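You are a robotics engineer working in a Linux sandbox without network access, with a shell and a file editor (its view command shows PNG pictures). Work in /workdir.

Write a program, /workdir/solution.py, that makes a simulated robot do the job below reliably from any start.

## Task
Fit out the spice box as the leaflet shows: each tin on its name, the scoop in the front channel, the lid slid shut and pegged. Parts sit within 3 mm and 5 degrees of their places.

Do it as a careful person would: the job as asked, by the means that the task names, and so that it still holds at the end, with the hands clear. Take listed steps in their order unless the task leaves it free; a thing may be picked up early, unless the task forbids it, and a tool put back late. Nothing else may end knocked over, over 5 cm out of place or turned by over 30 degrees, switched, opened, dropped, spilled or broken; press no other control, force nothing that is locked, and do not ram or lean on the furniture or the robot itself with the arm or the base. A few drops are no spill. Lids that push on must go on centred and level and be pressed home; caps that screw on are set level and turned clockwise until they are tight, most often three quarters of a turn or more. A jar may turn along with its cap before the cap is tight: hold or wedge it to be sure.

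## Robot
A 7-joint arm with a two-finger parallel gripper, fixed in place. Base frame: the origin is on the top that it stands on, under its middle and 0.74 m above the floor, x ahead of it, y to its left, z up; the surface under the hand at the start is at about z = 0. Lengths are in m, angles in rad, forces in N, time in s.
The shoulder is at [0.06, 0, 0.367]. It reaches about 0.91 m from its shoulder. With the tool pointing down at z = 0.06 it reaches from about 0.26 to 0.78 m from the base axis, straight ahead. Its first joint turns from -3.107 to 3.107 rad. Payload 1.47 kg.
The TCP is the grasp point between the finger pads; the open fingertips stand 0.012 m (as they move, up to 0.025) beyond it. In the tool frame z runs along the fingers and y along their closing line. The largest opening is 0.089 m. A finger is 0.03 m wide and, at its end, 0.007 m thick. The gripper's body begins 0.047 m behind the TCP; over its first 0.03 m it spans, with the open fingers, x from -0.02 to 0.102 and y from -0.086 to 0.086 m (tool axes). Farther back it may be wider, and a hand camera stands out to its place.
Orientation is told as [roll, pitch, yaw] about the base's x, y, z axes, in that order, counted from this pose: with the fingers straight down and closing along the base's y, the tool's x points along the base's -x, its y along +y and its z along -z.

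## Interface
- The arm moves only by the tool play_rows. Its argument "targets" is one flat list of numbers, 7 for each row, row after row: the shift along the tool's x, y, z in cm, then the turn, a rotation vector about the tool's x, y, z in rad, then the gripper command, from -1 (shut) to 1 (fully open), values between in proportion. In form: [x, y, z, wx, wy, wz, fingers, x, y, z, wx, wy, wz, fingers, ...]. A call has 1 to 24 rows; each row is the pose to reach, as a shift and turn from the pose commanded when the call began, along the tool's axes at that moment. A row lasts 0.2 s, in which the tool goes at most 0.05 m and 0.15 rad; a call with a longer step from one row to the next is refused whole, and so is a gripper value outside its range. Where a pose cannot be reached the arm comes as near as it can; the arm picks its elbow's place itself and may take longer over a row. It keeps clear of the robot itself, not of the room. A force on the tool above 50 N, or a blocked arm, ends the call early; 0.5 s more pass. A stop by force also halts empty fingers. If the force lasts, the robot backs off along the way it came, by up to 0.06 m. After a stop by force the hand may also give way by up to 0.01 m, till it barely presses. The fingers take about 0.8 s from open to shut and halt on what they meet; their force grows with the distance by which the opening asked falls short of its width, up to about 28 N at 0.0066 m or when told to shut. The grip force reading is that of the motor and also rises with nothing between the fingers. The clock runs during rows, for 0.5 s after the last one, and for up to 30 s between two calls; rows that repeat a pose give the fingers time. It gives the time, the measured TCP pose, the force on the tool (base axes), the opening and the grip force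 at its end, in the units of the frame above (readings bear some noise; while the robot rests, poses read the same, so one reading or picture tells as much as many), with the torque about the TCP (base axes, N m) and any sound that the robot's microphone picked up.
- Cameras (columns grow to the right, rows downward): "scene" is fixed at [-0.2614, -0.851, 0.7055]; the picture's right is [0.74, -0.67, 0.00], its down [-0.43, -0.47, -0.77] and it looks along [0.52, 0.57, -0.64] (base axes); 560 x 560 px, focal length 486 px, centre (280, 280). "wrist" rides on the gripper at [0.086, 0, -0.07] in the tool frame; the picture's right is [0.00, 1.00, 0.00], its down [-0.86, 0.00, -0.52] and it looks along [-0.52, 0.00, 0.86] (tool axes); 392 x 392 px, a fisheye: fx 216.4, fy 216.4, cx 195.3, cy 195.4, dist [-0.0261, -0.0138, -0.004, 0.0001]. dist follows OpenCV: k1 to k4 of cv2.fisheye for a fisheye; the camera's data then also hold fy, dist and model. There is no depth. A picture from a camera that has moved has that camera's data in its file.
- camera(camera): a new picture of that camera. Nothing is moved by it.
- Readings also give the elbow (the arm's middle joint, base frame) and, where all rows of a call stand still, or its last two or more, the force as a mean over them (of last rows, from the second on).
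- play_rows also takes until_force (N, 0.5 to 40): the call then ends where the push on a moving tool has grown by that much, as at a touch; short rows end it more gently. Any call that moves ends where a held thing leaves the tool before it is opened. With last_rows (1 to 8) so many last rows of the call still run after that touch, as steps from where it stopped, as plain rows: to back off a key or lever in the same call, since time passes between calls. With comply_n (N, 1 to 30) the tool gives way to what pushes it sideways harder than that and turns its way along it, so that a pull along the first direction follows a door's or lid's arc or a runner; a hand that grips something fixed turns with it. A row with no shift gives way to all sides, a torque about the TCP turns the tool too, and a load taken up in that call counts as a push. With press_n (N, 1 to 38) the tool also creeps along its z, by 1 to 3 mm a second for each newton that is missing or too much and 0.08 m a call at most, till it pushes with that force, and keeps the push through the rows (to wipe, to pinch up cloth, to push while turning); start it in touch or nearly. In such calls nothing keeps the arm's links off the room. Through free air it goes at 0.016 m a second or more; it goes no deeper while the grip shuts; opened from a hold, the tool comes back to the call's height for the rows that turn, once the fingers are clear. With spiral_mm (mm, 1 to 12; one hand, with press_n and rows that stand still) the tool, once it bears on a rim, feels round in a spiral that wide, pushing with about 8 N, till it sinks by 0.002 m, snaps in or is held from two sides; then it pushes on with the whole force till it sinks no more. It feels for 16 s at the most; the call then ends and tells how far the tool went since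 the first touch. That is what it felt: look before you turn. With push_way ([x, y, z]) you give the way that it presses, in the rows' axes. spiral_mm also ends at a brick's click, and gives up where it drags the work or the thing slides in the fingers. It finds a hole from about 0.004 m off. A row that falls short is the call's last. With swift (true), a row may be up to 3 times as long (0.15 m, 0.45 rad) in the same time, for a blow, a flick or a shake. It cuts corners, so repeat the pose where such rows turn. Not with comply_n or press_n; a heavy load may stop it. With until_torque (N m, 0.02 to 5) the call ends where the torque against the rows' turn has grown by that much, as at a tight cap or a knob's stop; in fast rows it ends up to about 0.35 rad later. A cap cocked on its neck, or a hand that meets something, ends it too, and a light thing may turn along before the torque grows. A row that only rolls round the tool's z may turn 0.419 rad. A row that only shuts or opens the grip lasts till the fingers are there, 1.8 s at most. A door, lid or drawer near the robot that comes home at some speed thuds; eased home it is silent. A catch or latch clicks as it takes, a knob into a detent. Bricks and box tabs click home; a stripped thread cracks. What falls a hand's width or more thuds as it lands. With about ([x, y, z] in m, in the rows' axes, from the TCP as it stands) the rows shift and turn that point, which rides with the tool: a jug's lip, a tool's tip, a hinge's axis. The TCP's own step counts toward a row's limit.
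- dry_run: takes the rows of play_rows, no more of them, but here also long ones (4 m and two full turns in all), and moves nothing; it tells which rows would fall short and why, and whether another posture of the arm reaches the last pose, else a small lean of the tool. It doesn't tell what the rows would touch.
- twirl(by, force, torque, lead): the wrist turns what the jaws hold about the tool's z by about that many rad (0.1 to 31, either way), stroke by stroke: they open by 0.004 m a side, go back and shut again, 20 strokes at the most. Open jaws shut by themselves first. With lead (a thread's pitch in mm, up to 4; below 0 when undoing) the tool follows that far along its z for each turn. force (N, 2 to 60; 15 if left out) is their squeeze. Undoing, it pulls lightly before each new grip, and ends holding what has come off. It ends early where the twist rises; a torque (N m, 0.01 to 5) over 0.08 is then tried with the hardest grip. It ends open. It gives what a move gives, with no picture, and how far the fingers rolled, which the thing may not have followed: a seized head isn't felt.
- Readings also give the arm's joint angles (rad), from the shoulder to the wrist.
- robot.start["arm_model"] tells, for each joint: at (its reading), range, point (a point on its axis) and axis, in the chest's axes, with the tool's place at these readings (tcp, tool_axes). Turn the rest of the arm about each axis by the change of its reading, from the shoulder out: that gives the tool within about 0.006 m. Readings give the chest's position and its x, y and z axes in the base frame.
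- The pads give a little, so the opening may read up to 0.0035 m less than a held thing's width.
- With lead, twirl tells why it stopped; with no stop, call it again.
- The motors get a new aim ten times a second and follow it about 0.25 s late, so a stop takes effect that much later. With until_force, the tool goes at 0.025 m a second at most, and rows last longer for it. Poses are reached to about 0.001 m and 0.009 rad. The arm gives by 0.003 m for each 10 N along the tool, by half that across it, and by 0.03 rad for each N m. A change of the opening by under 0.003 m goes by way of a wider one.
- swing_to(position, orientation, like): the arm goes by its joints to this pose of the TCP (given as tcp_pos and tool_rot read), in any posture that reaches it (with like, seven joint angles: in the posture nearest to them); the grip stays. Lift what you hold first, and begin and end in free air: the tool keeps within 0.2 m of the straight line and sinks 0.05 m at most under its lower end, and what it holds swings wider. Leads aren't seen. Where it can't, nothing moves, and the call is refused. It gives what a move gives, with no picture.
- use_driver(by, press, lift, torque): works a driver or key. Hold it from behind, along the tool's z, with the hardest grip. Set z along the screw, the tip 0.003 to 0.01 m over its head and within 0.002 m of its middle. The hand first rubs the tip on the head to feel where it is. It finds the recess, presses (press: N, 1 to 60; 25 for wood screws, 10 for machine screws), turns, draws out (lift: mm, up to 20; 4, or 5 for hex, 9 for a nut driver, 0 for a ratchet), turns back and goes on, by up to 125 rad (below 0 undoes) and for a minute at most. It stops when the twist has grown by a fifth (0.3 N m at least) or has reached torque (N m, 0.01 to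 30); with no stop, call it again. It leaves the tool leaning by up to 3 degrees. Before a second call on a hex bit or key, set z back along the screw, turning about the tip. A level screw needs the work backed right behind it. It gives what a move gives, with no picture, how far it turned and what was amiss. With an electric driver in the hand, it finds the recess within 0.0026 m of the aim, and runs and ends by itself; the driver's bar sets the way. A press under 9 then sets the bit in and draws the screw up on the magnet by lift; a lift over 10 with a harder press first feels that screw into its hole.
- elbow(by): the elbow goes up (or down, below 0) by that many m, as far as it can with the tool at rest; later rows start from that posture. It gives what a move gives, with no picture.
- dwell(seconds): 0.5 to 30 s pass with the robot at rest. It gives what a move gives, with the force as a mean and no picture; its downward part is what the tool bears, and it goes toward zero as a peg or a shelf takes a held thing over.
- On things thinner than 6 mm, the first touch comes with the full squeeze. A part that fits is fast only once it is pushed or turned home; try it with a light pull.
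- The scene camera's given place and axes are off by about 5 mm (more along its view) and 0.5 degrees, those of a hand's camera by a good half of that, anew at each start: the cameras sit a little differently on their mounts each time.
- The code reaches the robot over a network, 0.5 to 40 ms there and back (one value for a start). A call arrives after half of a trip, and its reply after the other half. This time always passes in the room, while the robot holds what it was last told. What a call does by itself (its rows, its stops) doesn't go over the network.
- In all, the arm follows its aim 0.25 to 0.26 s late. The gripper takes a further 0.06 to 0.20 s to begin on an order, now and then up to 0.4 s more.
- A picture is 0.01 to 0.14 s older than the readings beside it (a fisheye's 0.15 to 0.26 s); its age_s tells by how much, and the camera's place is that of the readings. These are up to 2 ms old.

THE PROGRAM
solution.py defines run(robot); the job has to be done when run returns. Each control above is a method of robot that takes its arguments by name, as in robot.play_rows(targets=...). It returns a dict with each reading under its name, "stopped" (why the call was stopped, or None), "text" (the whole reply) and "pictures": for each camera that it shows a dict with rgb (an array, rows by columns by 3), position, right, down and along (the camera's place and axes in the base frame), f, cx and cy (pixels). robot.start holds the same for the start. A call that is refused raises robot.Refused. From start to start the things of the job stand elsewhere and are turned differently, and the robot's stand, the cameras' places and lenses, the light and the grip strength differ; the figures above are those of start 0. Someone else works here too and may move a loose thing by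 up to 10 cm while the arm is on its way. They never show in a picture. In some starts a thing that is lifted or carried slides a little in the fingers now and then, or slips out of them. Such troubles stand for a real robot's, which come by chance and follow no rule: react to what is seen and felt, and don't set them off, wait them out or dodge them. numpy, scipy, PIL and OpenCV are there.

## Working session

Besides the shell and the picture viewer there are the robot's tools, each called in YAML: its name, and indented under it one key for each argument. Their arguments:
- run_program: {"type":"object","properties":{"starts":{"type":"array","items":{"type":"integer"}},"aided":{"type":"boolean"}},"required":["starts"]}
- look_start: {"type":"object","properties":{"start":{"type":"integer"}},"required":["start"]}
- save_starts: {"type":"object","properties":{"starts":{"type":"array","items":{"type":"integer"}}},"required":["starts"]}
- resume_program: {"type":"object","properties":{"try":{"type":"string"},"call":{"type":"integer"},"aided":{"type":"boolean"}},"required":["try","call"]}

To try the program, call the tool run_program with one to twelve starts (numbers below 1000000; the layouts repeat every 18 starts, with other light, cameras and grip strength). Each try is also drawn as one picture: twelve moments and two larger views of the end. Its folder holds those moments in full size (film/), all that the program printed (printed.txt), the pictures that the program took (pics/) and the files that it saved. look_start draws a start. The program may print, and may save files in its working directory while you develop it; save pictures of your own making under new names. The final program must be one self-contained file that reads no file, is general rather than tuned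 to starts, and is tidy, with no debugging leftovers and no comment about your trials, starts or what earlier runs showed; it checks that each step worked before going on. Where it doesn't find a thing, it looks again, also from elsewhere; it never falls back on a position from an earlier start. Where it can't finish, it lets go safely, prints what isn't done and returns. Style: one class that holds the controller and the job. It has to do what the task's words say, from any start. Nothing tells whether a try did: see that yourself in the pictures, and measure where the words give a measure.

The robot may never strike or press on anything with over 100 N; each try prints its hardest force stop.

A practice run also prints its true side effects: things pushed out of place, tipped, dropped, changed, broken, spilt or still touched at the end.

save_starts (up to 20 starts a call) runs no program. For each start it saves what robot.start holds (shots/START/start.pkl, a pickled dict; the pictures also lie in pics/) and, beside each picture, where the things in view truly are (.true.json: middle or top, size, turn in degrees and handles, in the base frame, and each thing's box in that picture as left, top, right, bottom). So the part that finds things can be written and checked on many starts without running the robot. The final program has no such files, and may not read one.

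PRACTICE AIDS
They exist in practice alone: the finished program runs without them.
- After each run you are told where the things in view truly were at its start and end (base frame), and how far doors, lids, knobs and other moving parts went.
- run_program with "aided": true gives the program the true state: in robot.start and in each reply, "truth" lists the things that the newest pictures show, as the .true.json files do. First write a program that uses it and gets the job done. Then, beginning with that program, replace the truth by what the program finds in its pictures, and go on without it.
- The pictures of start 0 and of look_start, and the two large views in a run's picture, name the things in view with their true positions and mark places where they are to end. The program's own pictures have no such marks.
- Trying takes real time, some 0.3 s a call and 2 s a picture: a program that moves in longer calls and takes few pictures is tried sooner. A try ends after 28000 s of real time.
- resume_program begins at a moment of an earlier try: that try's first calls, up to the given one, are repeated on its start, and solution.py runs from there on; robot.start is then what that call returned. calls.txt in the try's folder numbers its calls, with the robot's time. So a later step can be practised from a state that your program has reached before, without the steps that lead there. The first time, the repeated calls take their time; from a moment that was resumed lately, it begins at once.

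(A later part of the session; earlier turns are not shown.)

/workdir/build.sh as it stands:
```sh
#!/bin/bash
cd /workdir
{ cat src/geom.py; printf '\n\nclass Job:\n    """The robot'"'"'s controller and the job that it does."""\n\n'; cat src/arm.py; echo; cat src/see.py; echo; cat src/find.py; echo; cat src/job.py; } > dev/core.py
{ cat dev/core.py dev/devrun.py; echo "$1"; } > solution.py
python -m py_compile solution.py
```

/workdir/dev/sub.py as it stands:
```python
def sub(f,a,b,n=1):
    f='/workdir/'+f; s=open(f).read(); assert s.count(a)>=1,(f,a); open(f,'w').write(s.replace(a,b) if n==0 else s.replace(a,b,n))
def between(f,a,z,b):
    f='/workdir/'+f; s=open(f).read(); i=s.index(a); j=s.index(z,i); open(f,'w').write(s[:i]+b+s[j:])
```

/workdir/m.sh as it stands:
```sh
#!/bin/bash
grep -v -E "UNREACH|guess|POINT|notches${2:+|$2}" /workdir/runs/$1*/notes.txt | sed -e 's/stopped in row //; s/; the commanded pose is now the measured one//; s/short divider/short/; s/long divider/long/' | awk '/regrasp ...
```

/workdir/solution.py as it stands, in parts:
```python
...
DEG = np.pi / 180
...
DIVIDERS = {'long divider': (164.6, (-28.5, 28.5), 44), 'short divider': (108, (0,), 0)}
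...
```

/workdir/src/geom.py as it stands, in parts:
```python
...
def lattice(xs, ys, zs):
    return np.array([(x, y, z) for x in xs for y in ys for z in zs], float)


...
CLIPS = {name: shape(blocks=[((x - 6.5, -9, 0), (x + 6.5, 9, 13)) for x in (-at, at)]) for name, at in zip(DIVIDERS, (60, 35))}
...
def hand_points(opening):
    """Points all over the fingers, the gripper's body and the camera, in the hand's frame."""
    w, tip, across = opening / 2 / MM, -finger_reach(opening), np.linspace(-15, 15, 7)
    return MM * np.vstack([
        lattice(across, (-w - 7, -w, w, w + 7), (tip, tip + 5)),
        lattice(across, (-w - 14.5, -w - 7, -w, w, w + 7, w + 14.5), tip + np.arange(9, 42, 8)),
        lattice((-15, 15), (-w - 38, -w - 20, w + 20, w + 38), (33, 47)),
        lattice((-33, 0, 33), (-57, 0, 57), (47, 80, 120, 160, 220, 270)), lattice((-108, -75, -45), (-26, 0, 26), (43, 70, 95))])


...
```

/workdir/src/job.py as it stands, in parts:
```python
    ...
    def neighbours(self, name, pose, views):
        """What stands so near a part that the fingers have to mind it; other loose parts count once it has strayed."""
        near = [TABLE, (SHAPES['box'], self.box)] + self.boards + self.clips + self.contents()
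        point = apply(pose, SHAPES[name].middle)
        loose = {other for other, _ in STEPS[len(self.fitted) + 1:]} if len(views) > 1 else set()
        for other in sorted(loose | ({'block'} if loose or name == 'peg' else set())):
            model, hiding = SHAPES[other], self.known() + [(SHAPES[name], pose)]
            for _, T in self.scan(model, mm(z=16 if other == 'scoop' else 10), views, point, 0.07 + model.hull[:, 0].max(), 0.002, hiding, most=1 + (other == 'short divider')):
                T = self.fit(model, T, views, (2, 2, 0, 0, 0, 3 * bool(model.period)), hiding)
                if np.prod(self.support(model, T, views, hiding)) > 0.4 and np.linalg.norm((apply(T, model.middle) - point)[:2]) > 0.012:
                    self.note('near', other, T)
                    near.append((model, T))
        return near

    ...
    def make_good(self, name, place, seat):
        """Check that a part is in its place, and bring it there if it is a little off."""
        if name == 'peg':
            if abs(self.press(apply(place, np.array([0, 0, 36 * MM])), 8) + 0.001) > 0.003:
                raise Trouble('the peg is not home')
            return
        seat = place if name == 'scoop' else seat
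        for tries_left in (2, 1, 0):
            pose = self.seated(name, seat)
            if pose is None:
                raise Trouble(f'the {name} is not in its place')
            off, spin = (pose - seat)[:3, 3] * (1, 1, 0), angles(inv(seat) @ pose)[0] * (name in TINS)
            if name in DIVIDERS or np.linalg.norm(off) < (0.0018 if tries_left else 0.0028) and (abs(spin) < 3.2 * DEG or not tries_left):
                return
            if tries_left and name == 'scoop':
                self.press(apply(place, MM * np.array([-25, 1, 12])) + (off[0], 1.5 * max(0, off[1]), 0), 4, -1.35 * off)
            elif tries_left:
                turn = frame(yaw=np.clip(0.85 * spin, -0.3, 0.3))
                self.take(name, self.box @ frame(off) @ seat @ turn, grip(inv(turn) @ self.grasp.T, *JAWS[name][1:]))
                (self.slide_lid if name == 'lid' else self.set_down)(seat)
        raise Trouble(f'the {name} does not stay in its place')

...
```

View /workdir/v/a.png

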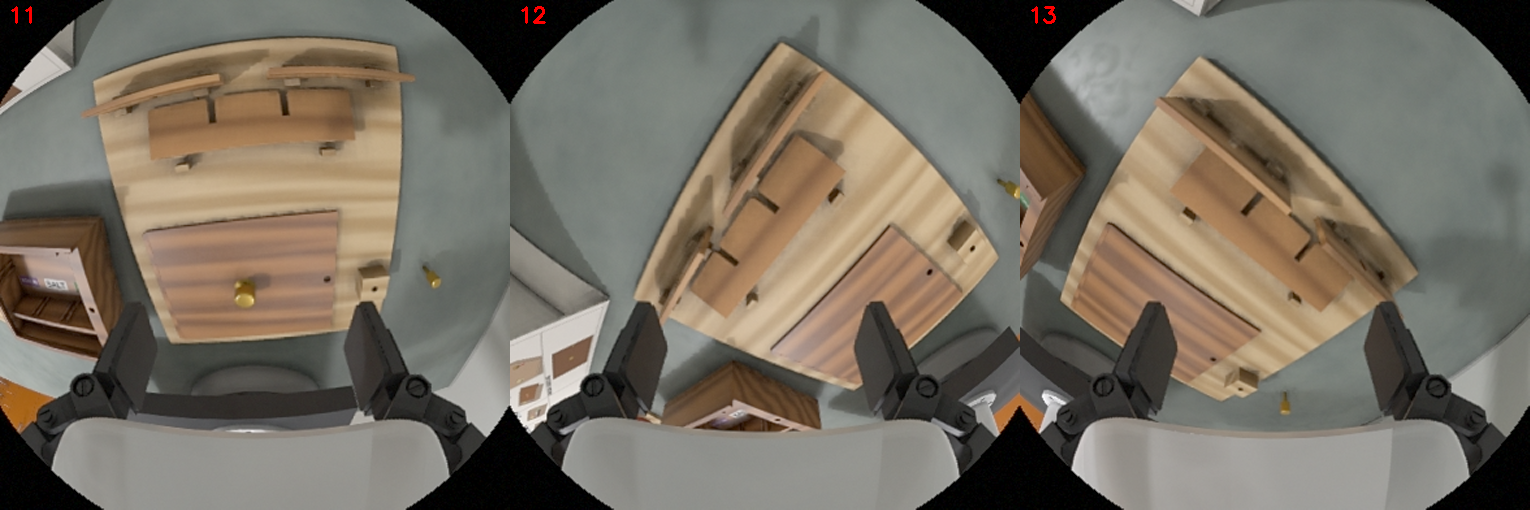

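```bash
cd /workdir; python - <<'E'
exec(open('/workdir/dev/sub.py').read())
sub('src/geom.py','''        lattice(across, (-w - 7, -w, w, w + 7), (tip, tip + 5)),
        lattice(across, (-w - 14.5, -w - 7, -w, w, w + 7, w + 14.5), tip + np.arange(9, 42, 8)),
''','''        lattice(across, np.outer((-1, 1), w + np.linspace(0, 7, 3)).ravel(), (tip, tip + 5)),
        lattice(across, np.outer((-1, 1), w + np.linspace(0, 14.5, 5)).ravel(), tip + np.arange(9, 42, 8)),
''')
sub('src/job.py',"""                    near.append((model, T))
""","""                    near += [(model, T)] + ([(CLIPS[other], T)] if other in CLIPS else [])
""")
E
./build.sh "GIVE_UP=6; T_MAX=1500; R_MAX=700; RESUME={135:('064_start116',82,1),636:('064_start111',459,10),744:('064_start112',533,10)}"
```

```text
(no output)
```

resume_program:
  try: "064_start116"
  call: 82
  aided: true

```text
start 116: the program ran to its end; ended at 574 s after 260 calls; force stops 0; side effects: none; picture: runs/066_start116/film.png
truly, at the start (base frame, m): spice box middle [0.286, 0.236, 0.035], turned -97.0 degrees; long divider middle [0.402, -0.031, 0.032], turned -88.0 degrees; short divider middle [0.46, 0.041, 0.032], turned -88.0 degrees; short divider middle [0.464, -0.099, 0.032], turned -88.0 degrees; turmeric tin middle [0.328, 0.533, 0.033], turned -91.0 degrees; chilli tin middle [0.386, 0.43, 0.033], turned -109.0 degrees; cumin tin middle [0.352, 0.612, 0.033], turned -100.0 degrees; kokum tin middle [0.423, 0.512, 0.033], turned -50.0 degrees; salt tin middle [0.305, 0.455, 0.033], turned -82.0 degrees; coriander tin middle [0.433, 0.587, 0.033], turned -127.0 degrees; spice scoop middle [0.235, 0.552, 0.022], turned 42.0 degrees; sliding lid middle [0.264, -0.011,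 0.024], turned -88.0 degrees; lid peg middle [0.26, -0.224, 0.018], turned -91.0 degrees; divider board middle [0.337, -0.033, 0.016], turned -88.0 degrees
truly, at the end (base frame, m): spice box middle [0.286, 0.236, 0.035], turned -97.0 degrees; long divider middle [0.302, 0.237, 0.032], turned -97.0 degrees; short divider middle [0.46, 0.041, 0.032], turned -88.0 degrees; short divider middle [0.464, -0.099, 0.032], turned -88.0 degrees; turmeric tin middle [0.328, 0.533, 0.033], turned -91.0 degrees; chilli tin middle [0.386, 0.43, 0.033], turned -109.0 degrees; cumin tin middle [0.352, 0.612, 0.033], turned -100.0 degrees; kokum tin middle [0.423, 0.512, 0.033], turned -50.0 degrees; salt tin middle [0.305, 0.455, 0.033], turned -82.0 degrees; coriander tin middle [0.433, 0.587, 0.033], turned -127.0 degrees; spice scoop middle [0.235, 0.552, 0.022], turned 42.0 degrees; sliding lid middle [0.264, -0.011, 0.024], turned -88.0 degrees; lid peg middle [0.26, -0.224, 0.018], turned -91.0 degrees; divider board middle [0.337, -0.033, 0.016], turned -88.0 degrees; spice box leaflet middle [0.612, 0.344, 0.133], turned -90.0 degrees; tin board middle [0.338, 0.53, 0.008], turned -107.0 degrees
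fitted 0
```

```bash
cd /workdir; ./m.sh 066 "down|hold|truth|near|spot" | head -50
```

```text
 224 c141 v13 inspect long 0.65 <405.0 -29.3 24.7|91.3 0.2 104.5>
 224 c141 v13 regrasp 11.2 <0.0 15.8 17.9|0.0 -0.0 -104.5> 0.0438 0.047 #1
 266 c153 v13 grip long 0.0432 <-0.7 -1.3 -1.6|-0.1 -0.2 -0.2> True
 270 c158 v13 park 10.1 0.9 <60.0 420.7 17.3|0.0 0.0 110.0> <59.3 398.6 24.4|-0.0 -0.2 5.5>
 292 c165 v13 laid <59.8 421.3 19.1|0.0 0.1 109.7>
 316 c188 v16 unwound [ 0.97 -0.5   0.02  2.41  0.01  1.23 -0.02]
 321 c192 v17 inspect long 0.58 <58.9 422.8 2.4|0.9 0.0 90.0>
 321 c192 v17 regrasp 7.2 <-0.2 26.1 22.0|150.0 0.0 90.0> 0.044 0.056 #1
 362 c213 v17 grip long 0.0438 <0.4 -0.1 0.2|-0.1 0.1 0.1> False q [1.3 0.6 0.1 2.3 0.9 0.6 0.5]
 366 c218 v17 park 5.1 10.0 <275.3 339.0 82.2|-97.2 -83.0 90.0> <256.7 367.9 85.0|82.8 53.1 0.0>
 390 c229 v17 laid <275.5 334.6 81.1|-99.9 -83.2 92.6> q [ 1.4  1.  -0.3  1.5 -0.   1.6  2.8]
 407 c241 v19 standing (np.float32(0.97624373), np.float32(0.3844415)) <274.3 334.6 81.8|-98.5 -82.8 91.5>
 407 c241 v19 regrasp 1.8 <23.0 0.0 44.7|0.0 40.0 0.0> 0.0048 0.0248 #1
 430 c253 v19 grip long 0.0047 <0.1 0.1 -0.1|-0.1 -0.3 0.3> False q [ 1.6  0.3 -0.1  2.5 -1.4  0.9 -0.2]
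 434 c259 v19 park 0.6 2.0 <60.0 500.0 0.0|160.0 0.0 0.0> <38.4 507.9 44.6|160.0 39.7 0.0>
 462 c270 v19 laid <61.2 501.2 1.2|160.2 0.0 -0.1> q [ 2.1  0.9 -0.4  1.6 -0.3  1.   2.4]
 492 c290 v23 inspect long 0.58 <59.7 501.9 0.0|160.3 0.0 0.0>
 492 c291 v23 take long 0.0 <59.7 501.9 50.0|-19.7 0.0 0.0>
 522 c301 v24 grip long 0.0046 <-0.3 -0.2 -0.1|-0.3 0.3 -0.0> False
 544 c315 v25 wall -0.2 -0.7
 563 c333 v25 home <0.5 0.9 38.3|0.0 -0.4 -0.2>
 568 c335 v25 home <0.5 -0.2 -0.0|0.0 -0.2 -0.0>
 574 c342 v26 seated long 0.98 0.49 <-0.6 0.6 -0.2|-0.0 0.0 0.0>
TIMEOUT
```

```bash
cd /workdir; for r in 064_start110 064_start114 064_start115 064_start117 064_start121 064_start126 060_start103 060_start108; do echo "$r: $(grep -E 'seated scoop|press|down scoop' runs/$r/notes.txt | grep -v '\[0. 0. 0.\]' | sed -E 's/^ *[0-9]+ c[0-9]+ v[0-9]+ //; s/ scoop//; s/\|[^>]*>/>/; s/\] \[.*/]/' | tr '\n' ';')"; done; sed -n 1,30p dev/fin.py
```

```text
064_start110: down <-0.7 0.5 1.0>;seated 0.85 0.69 <3.5 1.5 0.0>;press -0.5 [-4.7 -2.1 -0. ];seated 0.59 0.68 <-1.5 -0.1 -0.0>;
064_start114: down <-0.2 -0.8 1.6>;seated 0.56 0.74 <0.6 1.6 0.0>;
064_start115: down <0.2 0.5 1.1>;seated 0.79 0.74 <0.0 2.6 0.0>;press -0.6 [-0.  -3.4 -0. ];seated 0.79 0.74 <-0.5 -0.2 0.0>;
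064_start117: down <0.8 0.3 -1.8>;seated 0.71 0.74 <1.5 3.3 0.0>;press -0.5 [-2.1 -4.5 -0. ];seated 0.65 0.74 <-0.1 -0.7 -0.0>;
064_start121: down <0.3 1.0 1.5>;seated 0.64 0.74 <-0.4 1.1 0.0>;
064_start126: down <-2.0 0.6 10.0>;down <-2.7 0.8 10.9>;down <0.1 -0.7 0.8>;seated 0.59 0.74 <-0.0 2.1 0.0>;press -0.5 [ 0.  -2.9 -0. ];seated 0.52 0.74 <-0.0 -1.2 0.0>;
060_start103: down <-1.8 -0.7 1.3>;seated 0.57 0.74 <-0.4 1.1 0.0>;
060_start108: down <-0.3 -0.4 3.0>;seated 0.61 0.74 <-0.0 2.0 0.0>;press -0.8 [ 0.1 -2.7 -0. ];seated 0.36 0.74 <0.4 -0.1 0.0>;
# final truth of each part in the true box frame, from the last pictures that showed it
exec(open('/workdir/dev/lg.py').read())
import glob,re
for d in sorted(glob.glob(f'/workdir/runs/{sys.argv[1]}_*'),key=lambda d:int(d.split('start')[-1])):
    L=pickle.load(open(d+'/log.pkl','rb')); last={}
    for l in L:
        T={t['name']:t for t in l['truth'] or []}
        if 'spice box' not in T: continue
        b=T['spice box']; B=frame([*b['centre'][:2],0],np.radians(b['yaw']))
        if turn_of(inv(B)@l['box'] if l['box'] is not None else np.eye(4))>2: B=B@mm(yaw=180)
        for t in l['truth']:
            for k,(n,P) in enumerate(STEPS):
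                if n in t['name'] and not (n=='lid' and 'peg' in t['name']) and 'board' not in t['name'] and l['nfit']>=k and not l['held']==n:
                    e=(apply(inv(B),np.array(t['centre']))-P[:3,3])[:2]*1e3
                    if np.hypot(*e)<20:
                        y=np.degrees(np.radians(t['yaw'])-angles(B@P)[0]); per=180 if 'divider' in n else 360
                        last[k]='%s(%.0f,%.0f|%.0f%s)'%(n[:3],*e,(y+per/2)%per-per/2,' T%d'%t['tilt'] if t['tilt']>1 else '')
    N=open(d+'/notes.txt').read()
    print(d.split('/')[-1],'t',int(L[-1]['t']),' '.join(last.get(k,'-') for k in range(11)).replace('-0','0'))
    for line in N.split('\n'):
        if re.search('TROUBLE|STOP|SOUND|unwound|Traceback|Error|park|hook',line): print('     ',line[:150])
```

```bash
cd /workdir; python - <<'E'
exec(open('/workdir/dev/sub.py').read())
sub('src/job.py',"4, -1.35 * off)","4, -1.15 * off)")
sub('src/job.py',"""            if name in DIVIDERS or np.linalg.norm(off) < (0.0018 if tries_left else 0.0028) and (abs(spin) < 3.2 * DEG or not tries_left):
""","""            allowed = 0.0028 if not tries_left else 0.0014 if name == 'scoop' else 0.0018
            if name in DIVIDERS or np.linalg.norm(off) < allowed and (abs(spin) < 3.2 * DEG or not tries_left):
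""")
E
python final.py; cp solution.py final_b.py; grep -c "self.note" solution.py
```

```text
2062 lines; longest 176 ; over 140: 36
0
```

run_program:
  starts: [127,128,129,130,131,132,133,134,135,136]

```text
start 127: the program crashed; ended at 403 s after 255 calls; force stops 0; side effects: sp long is still touched; picture: runs/067_start127/film.png
truly, at the start (base frame, m): spice box middle [0.296, 0.128, 0.035], turned -90.0 degrees; long divider middle [0.353, -0.13, 0.032], turned -93.0 degrees; short divider middle [0.417, -0.063, 0.032], turned -93.0 degrees; short divider middle [0.409, -0.203, 0.032], turned -93.0 degrees; turmeric tin middle [0.297, 0.386, 0.033], turned -72.0 degrees; chilli tin middle [0.385, 0.308, 0.033], turned -90.0 degrees; cumin tin middle [0.293, 0.468, 0.033], turned -81.0 degrees; kokum tin middle [0.381, 0.377, 0.033], turned -120.0 degrees; salt tin middle [0.3, 0.304, 0.033], turned -63.0 degrees; coriander tin middle [0.378, 0.471, 0.033], turned -108.0 degrees; spice scoop middle [0.212, 0.383, 0.022], turned -88.0 degrees; sliding lid middle [0.217, -0.099, 0.024], turned -93.0 degrees; lid peg middle [0.269, -0.336, 0.018], turned -102.0 degrees; divider board middle [0.288, -0.127, 0.016], turned -93.0 degrees
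truly, at the end (base frame, m): spice box middle [0.296, 0.128, 0.035], turned -90.0 degrees; long divider middle [0.269, -0.076, 0.086], turned 47.0 degrees; short divider middle [0.417, -0.063, 0.032], turned -93.0 degrees; short divider middle [0.409, -0.203, 0.032], turned -93.0 degrees; turmeric tin middle [0.297, 0.386, 0.033], turned -72.0 degrees; chilli tin middle [0.385, 0.308, 0.033], turned -90.0 degrees; cumin tin middle [0.293, 0.468, 0.033], turned -81.0 degrees; kokum tin middle [0.381, 0.377, 0.033], turned -120.0 degrees; salt tin middle [0.3, 0.304, 0.033], turned -63.0 degrees; coriander tin middle [0.378, 0.471, 0.033], turned -108.0 degrees; spice scoop middle [0.212, 0.383, 0.022], turned -88.0 degrees; sliding lid middle [0.217, -0.099, 0.024], turned -93.0 degrees; lid peg middle [0.269, -0.336, 0.018], turned -102.0 degrees; divider board middle [0.288, -0.127, 0.016], turned -93.0 degrees; spice box leaflet middle [0.582, 0.225, 0.133], turned -92.0 degrees
t to [0.223 0.107 0.156]: it fell short.
Mishap: something is in the way wherever the long divider is to be laid down.
Mishap: found no place to lay the long divider down.
Mishap: found no place to lay the long divider down.
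Traceback (most recent call last):
  File "solution.py", line 2062, in run
    Job(robot).run()
    ~~~~~~~~~~~~~~^^
  File "solution.py", line 2050, in run
    if not self.persist(lambda: self.fit_part(name, place), place):
           ~~~~~~~~~~~~^^^^^^^^^^^^^^^^^^^^^^^^^^^^^^^^^^^^^^^^^^^
  File "solution.py", line 2035, in persist
    action()
    ~~~~~~^^
  File "solution.py", line 2050, in <lambda>
    if not self.persist(lambda: self.fit_part(name, place), place):
                                ~~~~~~~~~~~~~^^^^^^^^^^^^^
  File "solution.py", line 1995, in fit_part
    seat = self.fetch(name, place)
  File "solution.py", line 1699, in fetch
    pose, views = self.find(name)
                  ~~~~~~~~~^^^^^^
  File "solution.py", line 1306, in find
    mark, T, views = self.glance(name, guess)
                     ~~~~~~~~~~~^^^^^^^^^^^^^
  File "solution.py", line 1265, in glance
    mark, T = self.spot(name, views, point, reach, [laid(name, *way, z) for way in ways for z in self.levels(name, point, 0)])
              ~~~~~~~~~^^^^^^^^^^^^^^^^^^^^^^^^^^^^^^^^^^^^^^^^^^^^^^^^^^^^^^^^^^^^^^^^^^^^^^^^^^^^^^^^^^^^^^^^^^^^^^^^^^^^^^^
  File "solution.py", line 1178, in spot
    found = [self.refine(name, T, views) for _, T in sorted(rough, key=first, reverse=True)[:6]]
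             ~~~~~~~~~~~^^^^^^^^^^^^^^^^
  File "solution.py", line 1172, in refine
    return max(((self.mark(name, T, views), T) for T in fits), key=first)
  File "solution.py", line 1172, in <genexpr>
    return max(((self.mark(name, T, views), T) for T in fits), key=first)
                 ~~~~~~~~~^^^^^^^^^^^^^^^^
  File "solution.py", line 1159, in mark
    borrowed = np.mean([self.foreign(view, pieces, self.woodwork()) for view in views])
                        ~~~~~~~~~~~~^^^^^^^^^^^^^^^^^^^^^^^^^^^^^^^
  File "solution.py", line 850, in foreign
    corners = np.array([apply(T, lattice(*block.T)) for model, T in things for block in model.blocks])
                                          ^^^^^^^
AttributeError: 'tuple' object has no attribute 'T'

start 128: the program ran to its end; ended at 1049 s after 757 calls; force stops 0; side effects: none; picture: runs/067_start128/film.png
truly, at the start (base frame, m): spice box middle [0.248, 0.191, 0.035], turned -178.0 degrees; long divider middle [0.356, -0.047, 0.032], turned -90.0 degrees; short divider middle [0.416, 0.023, 0.032], turned -90.0 degrees; short divider middle [0.416, -0.117, 0.032], turned -90.0 degrees; turmeric tin middle [0.271, 0.54, 0.033], turned -92.0 degrees; chilli tin middle [0.327, 0.435, 0.033], turned -110.0 degrees; cumin tin middle [0.297, 0.618, 0.033], turned -101.0 degrees; kokum tin middle [0.352, 0.513, 0.033], turned -119.0 degrees; salt tin middle [0.258, 0.451, 0.033], turned -33.0 degrees; coriander tin middle [0.378, 0.591, 0.033], turned -128.0 degrees; spice scoop middle [0.191, 0.566, 0.022], turned -108.0 degrees; sliding lid middle [0.219, -0.023, 0.024], turned -90.0 degrees; lid peg middle [0.223, -0.192, 0.018], turned 159.0 degrees; divider board middle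 [0.291, -0.047, 0.016], turned -90.0 degrees; spice box leaflet middle [0.565, 0.365, 0.133], turned -93.0 degrees
truly, at the end (base frame, m): spice box middle [0.279, 0.222, 0.035], turned 134.0 degrees; sliding lid middle [0.278, 0.224, 0.072], turned 134.0 degrees; lid peg middle [0.219, 0.285, 0.061], turned -166.0 degrees; tin board middle [0.281, 0.537, 0.008], turned -108.0 degrees; spice box leaflet middle [0.565, 0.365, 0.133], turned -93.0 degrees; divider board middle [0.292, -0.047, 0.016], turned -90.0 degrees
The spice box is fitted out, shut and pegged.

start 129: the program ran to its end; ended at 1003 s after 758 calls; force stops 0; side effects: none; picture: runs/067_start129/film.png
truly, at the start (base frame, m): spice box middle [0.264, 0.293, 0.035], turned -93.0 degrees; long divider middle [0.364, 0.011, 0.032], turned -91.0 degrees; short divider middle [0.426, 0.08, 0.032], turned -91.0 degrees; short divider middle [0.423, -0.06, 0.032], turned -91.0 degrees; turmeric tin middle [0.26, 0.562, 0.033], turned -69.0 degrees; chilli tin middle [0.352, 0.488, 0.033], turned -87.0 degrees; cumin tin middle [0.253, 0.644, 0.033], turned -78.0 degrees; kokum tin middle [0.345, 0.569, 0.033], turned -96.0 degrees; salt tin middle [0.268, 0.48, 0.033], turned -60.0 degrees; coriander tin middle [0.338, 0.651, 0.033], turned -105.0 degrees; spice scoop middle [0.176, 0.554, 0.022], turned -85.0 degrees; sliding lid middle [0.228, 0.038, 0.024], turned -91.0 degrees; lid peg middle [0.217, -0.19, 0.018], turned 179.0 degrees; divider board middle [0.299, 0.013, 0.016], turned -91.0 degrees; spice box leaflet middle [0.557, 0.378, 0.133], turned -89.0 degrees
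truly, at the end (base frame, m): spice box middle [0.264, 0.293, 0.035], turned -93.0 degrees; sliding lid middle [0.264, 0.29, 0.072], turned -93.0 degrees; lid peg middle [0.259, 0.206, 0.061], turned 45.0 degrees; divider board middle [0.299, 0.013, 0.016], turned -91.0 degrees; spice box leaflet middle [0.557, 0.378, 0.133], turned -89.0 degrees; tin board middle [0.27, 0.563, 0.008], turned -85.0 degrees
Mishap: the cumin slipped out of the fingers.
The spice box is fitted out, shut and pegged.

start 130: the program ran to its end; ended at 1366 s after 958 calls; force stops 0; side effects: none; picture: runs/067_start130/film.png
truly, at the start (base frame, m): spice box middle [0.287, 0.159, 0.035], turned -85.0 degrees; long divider middle [0.404, -0.099, 0.032], turned -89.0 degrees; short divider middle [0.463, -0.028, 0.032], turned -89.0 degrees; short divider middle [0.465, -0.168, 0.032], turned -89.0 degrees; turmeric tin middle [0.338, 0.449, 0.033], turned 160.0 degrees; chilli tin middle [0.392, 0.349, 0.033], turned -103.0 degrees; cumin tin middle [0.353, 0.522, 0.033], turned -30.0 degrees; kokum tin middle [0.421, 0.42, 0.033], turned -179.0 degrees; salt tin middle [0.296, 0.369, 0.033], turned -156.0 degrees; coriander tin middle [0.424, 0.51, 0.033], turned -121.0 degrees; spice scoop middle [0.241, 0.462, 0.022], turned -101.0 degrees; sliding lid middle [0.267, -0.078, 0.024], turned -89.0 degrees; lid peg middle [0.252, -0.263, 0.018], turned 81.0 degrees; tin board middle [0.334, 0.444, 0.008], turned -101.0 degrees
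truly, at the end (base frame, m): spice box middle [0.286, 0.16, 0.035], turned -85.0 degrees; sliding lid middle [0.285, 0.158, 0.072], turned -85.0 degrees; lid peg middle [0.292, 0.074, 0.061], turned -104.0 degrees; divider board middle [0.339, -0.1, 0.016], turned -89.0 degrees; spice box leaflet middle [0.6, 0.276, 0.133], turned -91.0 degrees; tin board middle [0.334, 0.444, 0.008], turned -101.0 degrees
Mishap: the long divider slipped out of the fingers.
Mishap: the short divider slipped out of the fingers.
Mishap: the fingers did not close on the cumin.
The spice box is fitted out, shut and pegged.

start 131: the program ran to its end; ended at 916 s after 668 calls; force stops 0; side effects: none; picture: runs/067_start131/film.png
truly, at the start (base frame, m): spice box middle [0.274, 0.172, 0.035], turned -96.0 degrees; long divider middle [0.354, -0.086, 0.032], turned -90.0 degrees; short divider middle [0.415, -0.016, 0.032], turned -90.0 degrees; short divider middle [0.414, -0.156, 0.032], turned -90.0 degrees; turmeric tin middle [0.279, 0.457, 0.033], turned -57.0 degrees; chilli tin middle [0.384, 0.403, 0.033], turned -75.0 degrees; cumin tin middle [0.255, 0.536, 0.033], turned -66.0 degrees; kokum tin middle [0.36, 0.481, 0.033], turned -84.0 degrees; salt tin middle [0.303, 0.379, 0.033], turned -48.0 degrees; coriander tin middle [0.337, 0.56, 0.033], turned -93.0 degrees; spice scoop middle [0.212, 0.445, 0.021], turned 93.0 degrees; sliding lid middle [0.217, -0.061, 0.024], turned -90.0 degrees; lid peg middle [0.222, -0.281, 0.018], turned -67.0 degrees; tin board middle [0.289, 0.46, 0.008], turned -73.0 degrees
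truly, at the end (base frame, m): spice box middle [0.274, 0.172, 0.035], turned -96.0 degrees; sliding lid middle [0.274, 0.17, 0.072], turned -96.0 degrees; lid peg middle [0.264, 0.085, 0.061], turned 116.0 degrees; divider board middle [0.289, -0.085, 0.016], turned -91.0 degrees; spice box leaflet middle [0.566, 0.298, 0.133], turned -91.0 degrees; tin board middle [0.289, 0.46, 0.008], turned -73.0 degrees
Mishap: the fingers did not close on the chilli.
The spice box is fitted out, shut and pegged.

start 132: the program ran to its end; ended at 2679 s after 1903 calls; force stops 0; side effects: none; picture: runs/067_start132/film.png
truly, at the start (base frame, m): spice box middle [0.403, 0.068, 0.035], turned -141.0 degrees; long divider middle [0.289, -0.214, 0.032], turned -135.0 degrees; short divider middle [0.381, -0.207, 0.032], turned -135.0 degrees; short divider middle [0.282, -0.306, 0.032], turned -135.0 degrees; turmeric tin middle [0.633, 0.259, 0.033], turned -127.0 degrees; chilli tin middle [0.619, 0.142, 0.033], turned -145.0 degrees; cumin tin middle [0.698, 0.308, 0.033], turned -136.0 degrees; kokum tin middle [0.684, 0.191, 0.033], turned -154.0 degrees; salt tin middle [0.562, 0.193, 0.033], turned 15.0 degrees; coriander tin middle [0.772, 0.237, 0.033], turned 19.0 degrees; spice scoop middle [0.581, 0.327, 0.022], turned -143.0 degrees; sliding lid middle [0.209, -0.101, 0.024], turned -135.0 degrees; lid peg middle [0.109, -0.19, 0.029], turned -135.0 degrees; spice box leaflet middle [0.746, -0.038, 0.133], turned -136.0 degrees; divider board middle [0.243, -0.168, 0.016], turned -135.0 degrees; tin board middle [0.639, 0.251, 0.008], turned -143.0 degrees
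truly, at the end (base frame, m): spice box middle [0.403, 0.067, 0.035], turned -130.0 degrees; sliding lid middle [0.401, 0.066, 0.072], turned -130.0 degrees; lid peg middle [0.338, 0.219, 0.007], turned -70.0 degrees; divider board middle [0.243, -0.168, 0.016], turned -135.0 degrees
Mishap: the short divider slipped out of the fingers.
Mishap: the short divider slipped out of the fingers.
Mishap: the turmeric slipped out of the fingers.
Mishap: the peg slipped out of the fingers.
Mishap: the fingers did not close on the peg.
Mishap: the fingers did not close on the peg.
Mishap: the box keeps moving.
Mishap: the peg slipped out of the fingers.
Mishap: the box keeps moving.
Mishap: the box keeps moving.
Mishap: the box keeps moving.
Mishap: the box keeps moving.
Mishap: the box keeps moving.
Not done: peg.

start 133: the program ran to its end; ended at 1925 s after 1324 calls; force stops 0; side effects: none; picture: runs/067_start133/film.png
truly, at the start (base frame, m): spice box middle [0.247, 0.242, 0.035], turned -91.0 degrees; long divider middle [0.355, -0.052, 0.032], turned -91.0 degrees; short divider middle [0.416, 0.018, 0.032], turned -91.0 degrees; short divider middle [0.414, -0.122, 0.032], turned -91.0 degrees; turmeric tin middle [0.281, 0.518, 0.033], turned -58.0 degrees; chilli tin middle [0.385, 0.463, 0.033], turned -76.0 degrees; cumin tin middle [0.258, 0.597, 0.033], turned -67.0 degrees; kokum tin middle [0.363, 0.541, 0.033], turned -85.0 degrees; salt tin middle [0.304, 0.439, 0.033], turned -49.0 degrees; coriander tin middle [0.34, 0.62, 0.033], turned -94.0 degrees; spice scoop middle [0.199, 0.495, 0.022], turned -74.0 degrees; sliding lid middle [0.218, -0.026, 0.024], turned -91.0 degrees; lid peg middle [0.226, -0.178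, 0.017], turned 120.0 degrees; divider board middle [0.29, -0.051, 0.016], turned -91.0 degrees; spice box leaflet middle [0.579, 0.309, 0.133], turned -89.0 degrees
truly, at the end (base frame, m): spice box middle [0.247, 0.241, 0.035], turned -91.0 degrees; sliding lid middle [0.246, 0.238, 0.072], turned -91.0 degrees; lid peg middle [0.245, 0.153, 0.061], turned 8.0 degrees; divider board middle [0.29, -0.051, 0.016], turned -91.0 degrees; spice box leaflet middle [0.579, 0.309, 0.133], turned -89.0 degrees; tin board middle [0.291, 0.521, 0.008], turned -74.0 degrees
Mishap: the long divider slipped out of the fingers.
Mishap: the short divider slipped out of the fingers.
Mishap: the fingers met something on their way to the short divider.
Mishap: the peg slipped out of the fingers.
Mishap: the peg slipped out of the fingers.
Mishap: the fingers did not close on the peg.
Mishap: the arm did not get to [0.246 0.14  0.132]: it fell short.
Mishap: the box keeps moving.
The spice box is fitted out, shut and pegged.

start 134: the program ran to its end; ended at 989 s after 735 calls; force stops 0; side effects: none; picture: runs/067_start134/film.png
truly, at the start (base frame, m): spice box middle [0.286, 0.236, 0.035], turned -97.0 degrees; long divider middle [0.402, -0.031, 0.032], turned -88.0 degrees; short divider middle [0.46, 0.041, 0.032], turned -88.0 degrees; short divider middle [0.464, -0.099, 0.032], turned -88.0 degrees; turmeric tin middle [0.328, 0.533, 0.033], turned -91.0 degrees; chilli tin middle [0.386, 0.43, 0.033], turned -109.0 degrees; cumin tin middle [0.352, 0.612, 0.033], turned -100.0 degrees; kokum tin middle [0.423, 0.512, 0.033], turned -50.0 degrees; salt tin middle [0.305, 0.455, 0.033], turned -82.0 degrees; coriander tin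 middle [0.433, 0.587, 0.033], turned -127.0 degrees; spice scoop middle [0.235, 0.552, 0.022], turned 42.0 degrees; sliding lid middle [0.264, -0.011, 0.024], turned -88.0 degrees; lid peg middle [0.26, -0.224, 0.018], turned -91.0 degrees; tin board middle [0.338, 0.53, 0.008], turned -107.0 degrees; spice box leaflet middle [0.612, 0.344, 0.133], turned -90.0 degrees; divider board middle [0.337, -0.033, 0.016], turned -88.0 degrees
truly, at the end (base frame, m): spice box middle [0.287, 0.236, 0.035], turned -97.0 degrees; sliding lid middle [0.286, 0.232, 0.072], turned -97.0 degrees; lid peg middle [0.275, 0.149, 0.061], turned 92.0 degrees; divider board middle [0.337, -0.033, 0.016], turned -88.0 degrees; spice box leaflet middle [0.612, 0.344, 0.133], turned -90.0 degrees
Mishap: the chilli slipped out of the fingers.
The spice box is fitted out, shut and pegged.

start 135: the program ran to its end; ended at 1096 s after 826 calls; force stops 0; side effects: none; picture: runs/067_start135/film.png
truly, at the start (base frame, m): spice box middle [0.313, 0.196, 0.035], turned -88.0 degrees; long divider middle [0.41, -0.097, 0.032], turned -90.0 degrees; short divider middle [0.47, -0.028, 0.032], turned -90.0 degrees; short divider middle [0.47, -0.168, 0.032], turned -90.0 degrees; turmeric tin middle [0.309, 0.484, 0.033], turned -69.0 degrees; chilli tin middle [0.4, 0.41, 0.033], turned -87.0 degrees; cumin tin middle [0.302, 0.566, 0.033], turned -78.0 degrees; kokum tin middle [0.394, 0.491, 0.033], turned -96.0 degrees; salt tin middle [0.299, 0.412, 0.033], turned -1.0 degrees; coriander tin middle [0.387, 0.573, 0.033], turned -105.0 degrees; spice scoop middle [0.224, 0.477, 0.022], turned -85.0 degrees; sliding lid middle [0.29, -0.054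, 0.024], turned 97.0 degrees; lid peg middle [0.265, -0.207, 0.029], turned -90.0 degrees; tin board middle [0.319, 0.485, 0.008], turned -85.0 degrees
truly, at the end (base frame, m): spice box middle [0.313, 0.196, 0.035], turned -88.0 degrees; sliding lid middle [0.314, 0.193, 0.072], turned -88.0 degrees; lid peg middle [0.316, 0.108, 0.061], turned 82.0 degrees; divider board middle [0.345, -0.097, 0.016], turned -90.0 degrees; spice box leaflet middle [0.606, 0.334, 0.133], turned -95.0 degrees; tin board middle [0.319, 0.485, 0.008], turned -85.0 degrees
Mishap: the long divider does not go in.
The spice box is fitted out, shut and pegged.

start 136: the program ran to its end; ended at 907 s after 630 calls; force stops 0; side effects: none; picture: runs/067_start136/film.png
truly, at the start (base frame, m): spice box middle [0.307, -0.151, 0.035], turned -93.0 degrees; long divider middle [0.399, -0.431, 0.032], turned -93.0 degrees; short divider middle [0.462, -0.364, 0.032], turned -93.0 degrees; short divider middle [0.455, -0.503, 0.032], turned -93.0 degrees; turmeric tin middle [0.317, 0.102, 0.033], turned -74.0 degrees; chilli tin middle [0.401, 0.019, 0.033], turned -92.0 degrees; cumin tin middle [0.317, 0.184, 0.033], turned -83.0 degrees; kokum tin middle [0.402, 0.101, 0.033], turned -101.0 degrees; salt tin middle [0.316, 0.02, 0.033], turned -65.0 degrees; coriander tin middle [0.402, 0.183, 0.033], turned -110.0 degrees; spice scoop middle [0.232, 0.102, 0.022], turned -90.0 degrees; sliding lid middle [0.263, -0.4, 0.024], turned -93.0 degrees; lid peg middle [0.247, -0.612, 0.018], turned 150.0 degrees; spice box leaflet middle [0.612, -0.026, 0.133], turned -87.0 degrees; tin board middle [0.327, 0.102, 0.008], turned -90.0 degrees
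truly, at the end (base frame, m): spice box middle [0.307, -0.149, 0.035], turned -93.0 degrees; sliding lid middle [0.307, -0.152, 0.072], turned -93.0 degrees; lid peg middle [0.303, -0.237, 0.061], turned -69.0 degrees; divider board middle [0.334, -0.427, 0.016], turned -93.0 degrees; spice box leaflet middle [0.612, -0.026, 0.133], turned -87.0 degrees; tin board middle [0.327, 0.102, 0.008], turned -90.0 degrees
The spice box is fitted out, shut and pegged.
```

```bash
cd /workdir; cat runs/067_start127/printed.txt | head -80; echo ------; cat runs/067_start132/printed.txt | head -80; wc -l src/*.py
```

```text
Mishap: the long divider slipped out of the fingers.
Mishap: the arm did not get to [0.223 0.107 0.156]: it fell short.
Mishap: something is in the way wherever the long divider is to be laid down.
Mishap: found no place to lay the long divider down.
Mishap: found no place to lay the long divider down.
Traceback (most recent call last):
  File "solution.py", line 2062, in run
    Job(robot).run()
    ~~~~~~~~~~~~~~^^
  File "solution.py", line 2050, in run
    if not self.persist(lambda: self.fit_part(name, place), place):
           ~~~~~~~~~~~~^^^^^^^^^^^^^^^^^^^^^^^^^^^^^^^^^^^^^^^^^^^
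  File "solution.py", line 2035, in persist
    action()
    ~~~~~~^^
  File "solution.py", line 2050, in <lambda>
    if not self.persist(lambda: self.fit_part(name, place), place):
                                ~~~~~~~~~~~~~^^^^^^^^^^^^^
  File "solution.py", line 1995, in fit_part
    seat = self.fetch(name, place)
  File "solution.py", line 1699, in fetch
    pose, views = self.find(name)
                  ~~~~~~~~~^^^^^^
  File "solution.py", line 1306, in find
    mark, T, views = self.glance(name, guess)
                     ~~~~~~~~~~~^^^^^^^^^^^^^
  File "solution.py", line 1265, in glance
    mark, T = self.spot(name, views, point, reach, [laid(name, *way, z) for way in ways for z in self.levels(name, point, 0)])
              ~~~~~~~~~^^^^^^^^^^^^^^^^^^^^^^^^^^^^^^^^^^^^^^^^^^^^^^^^^^^^^^^^^^^^^^^^^^^^^^^^^^^^^^^^^^^^^^^^^^^^^^^^^^^^^^^
  File "solution.py", line 1178, in spot
    found = [self.refine(name, T, views) for _, T in sorted(rough, key=first, reverse=True)[:6]]
             ~~~~~~~~~~~^^^^^^^^^^^^^^^^
  File "solution.py", line 1172, in refine
    return max(((self.mark(name, T, views), T) for T in fits), key=first)
  File "solution.py", line 1172, in <genexpr>
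    return max(((self.mark(name, T, views), T) for T in fits), key=first)
                 ~~~~~~~~~^^^^^^^^^^^^^^^^
  File "solution.py", line 1159, in mark
    borrowed = np.mean([self.foreign(view, pieces, self.woodwork()) for view in views])
                        ~~~~~~~~~~~~^^^^^^^^^^^^^^^^^^^^^^^^^^^^^^^
  File "solution.py", line 850, in foreign
    corners = np.array([apply(T, lattice(*block.T)) for model, T in things for block in model.blocks])
                                          ^^^^^^^
AttributeError: 'tuple' object has no attribute 'T'
------
Mishap: the short divider slipped out of the fingers.
Mishap: the short divider slipped out of the fingers.
Mishap: the turmeric slipped out of the fingers.
Mishap: the peg slipped out of the fingers.
Mishap: the fingers did not close on the peg.
Mishap: the fingers did not close on the peg.
Mishap: the box keeps moving.
Mishap: the peg slipped out of the fingers.
Mishap: the box keeps moving.
Mishap: the box keeps moving.
Mishap: the box keeps moving.
Mishap: the box keeps moving.
Mishap: the box keeps moving.
Not done: peg.
   220 src/arm.py
   377 src/find.py
   391 src/geom.py
   766 src/job.py
    83 src/m0.py
   330 src/see.py
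  2167 total
```

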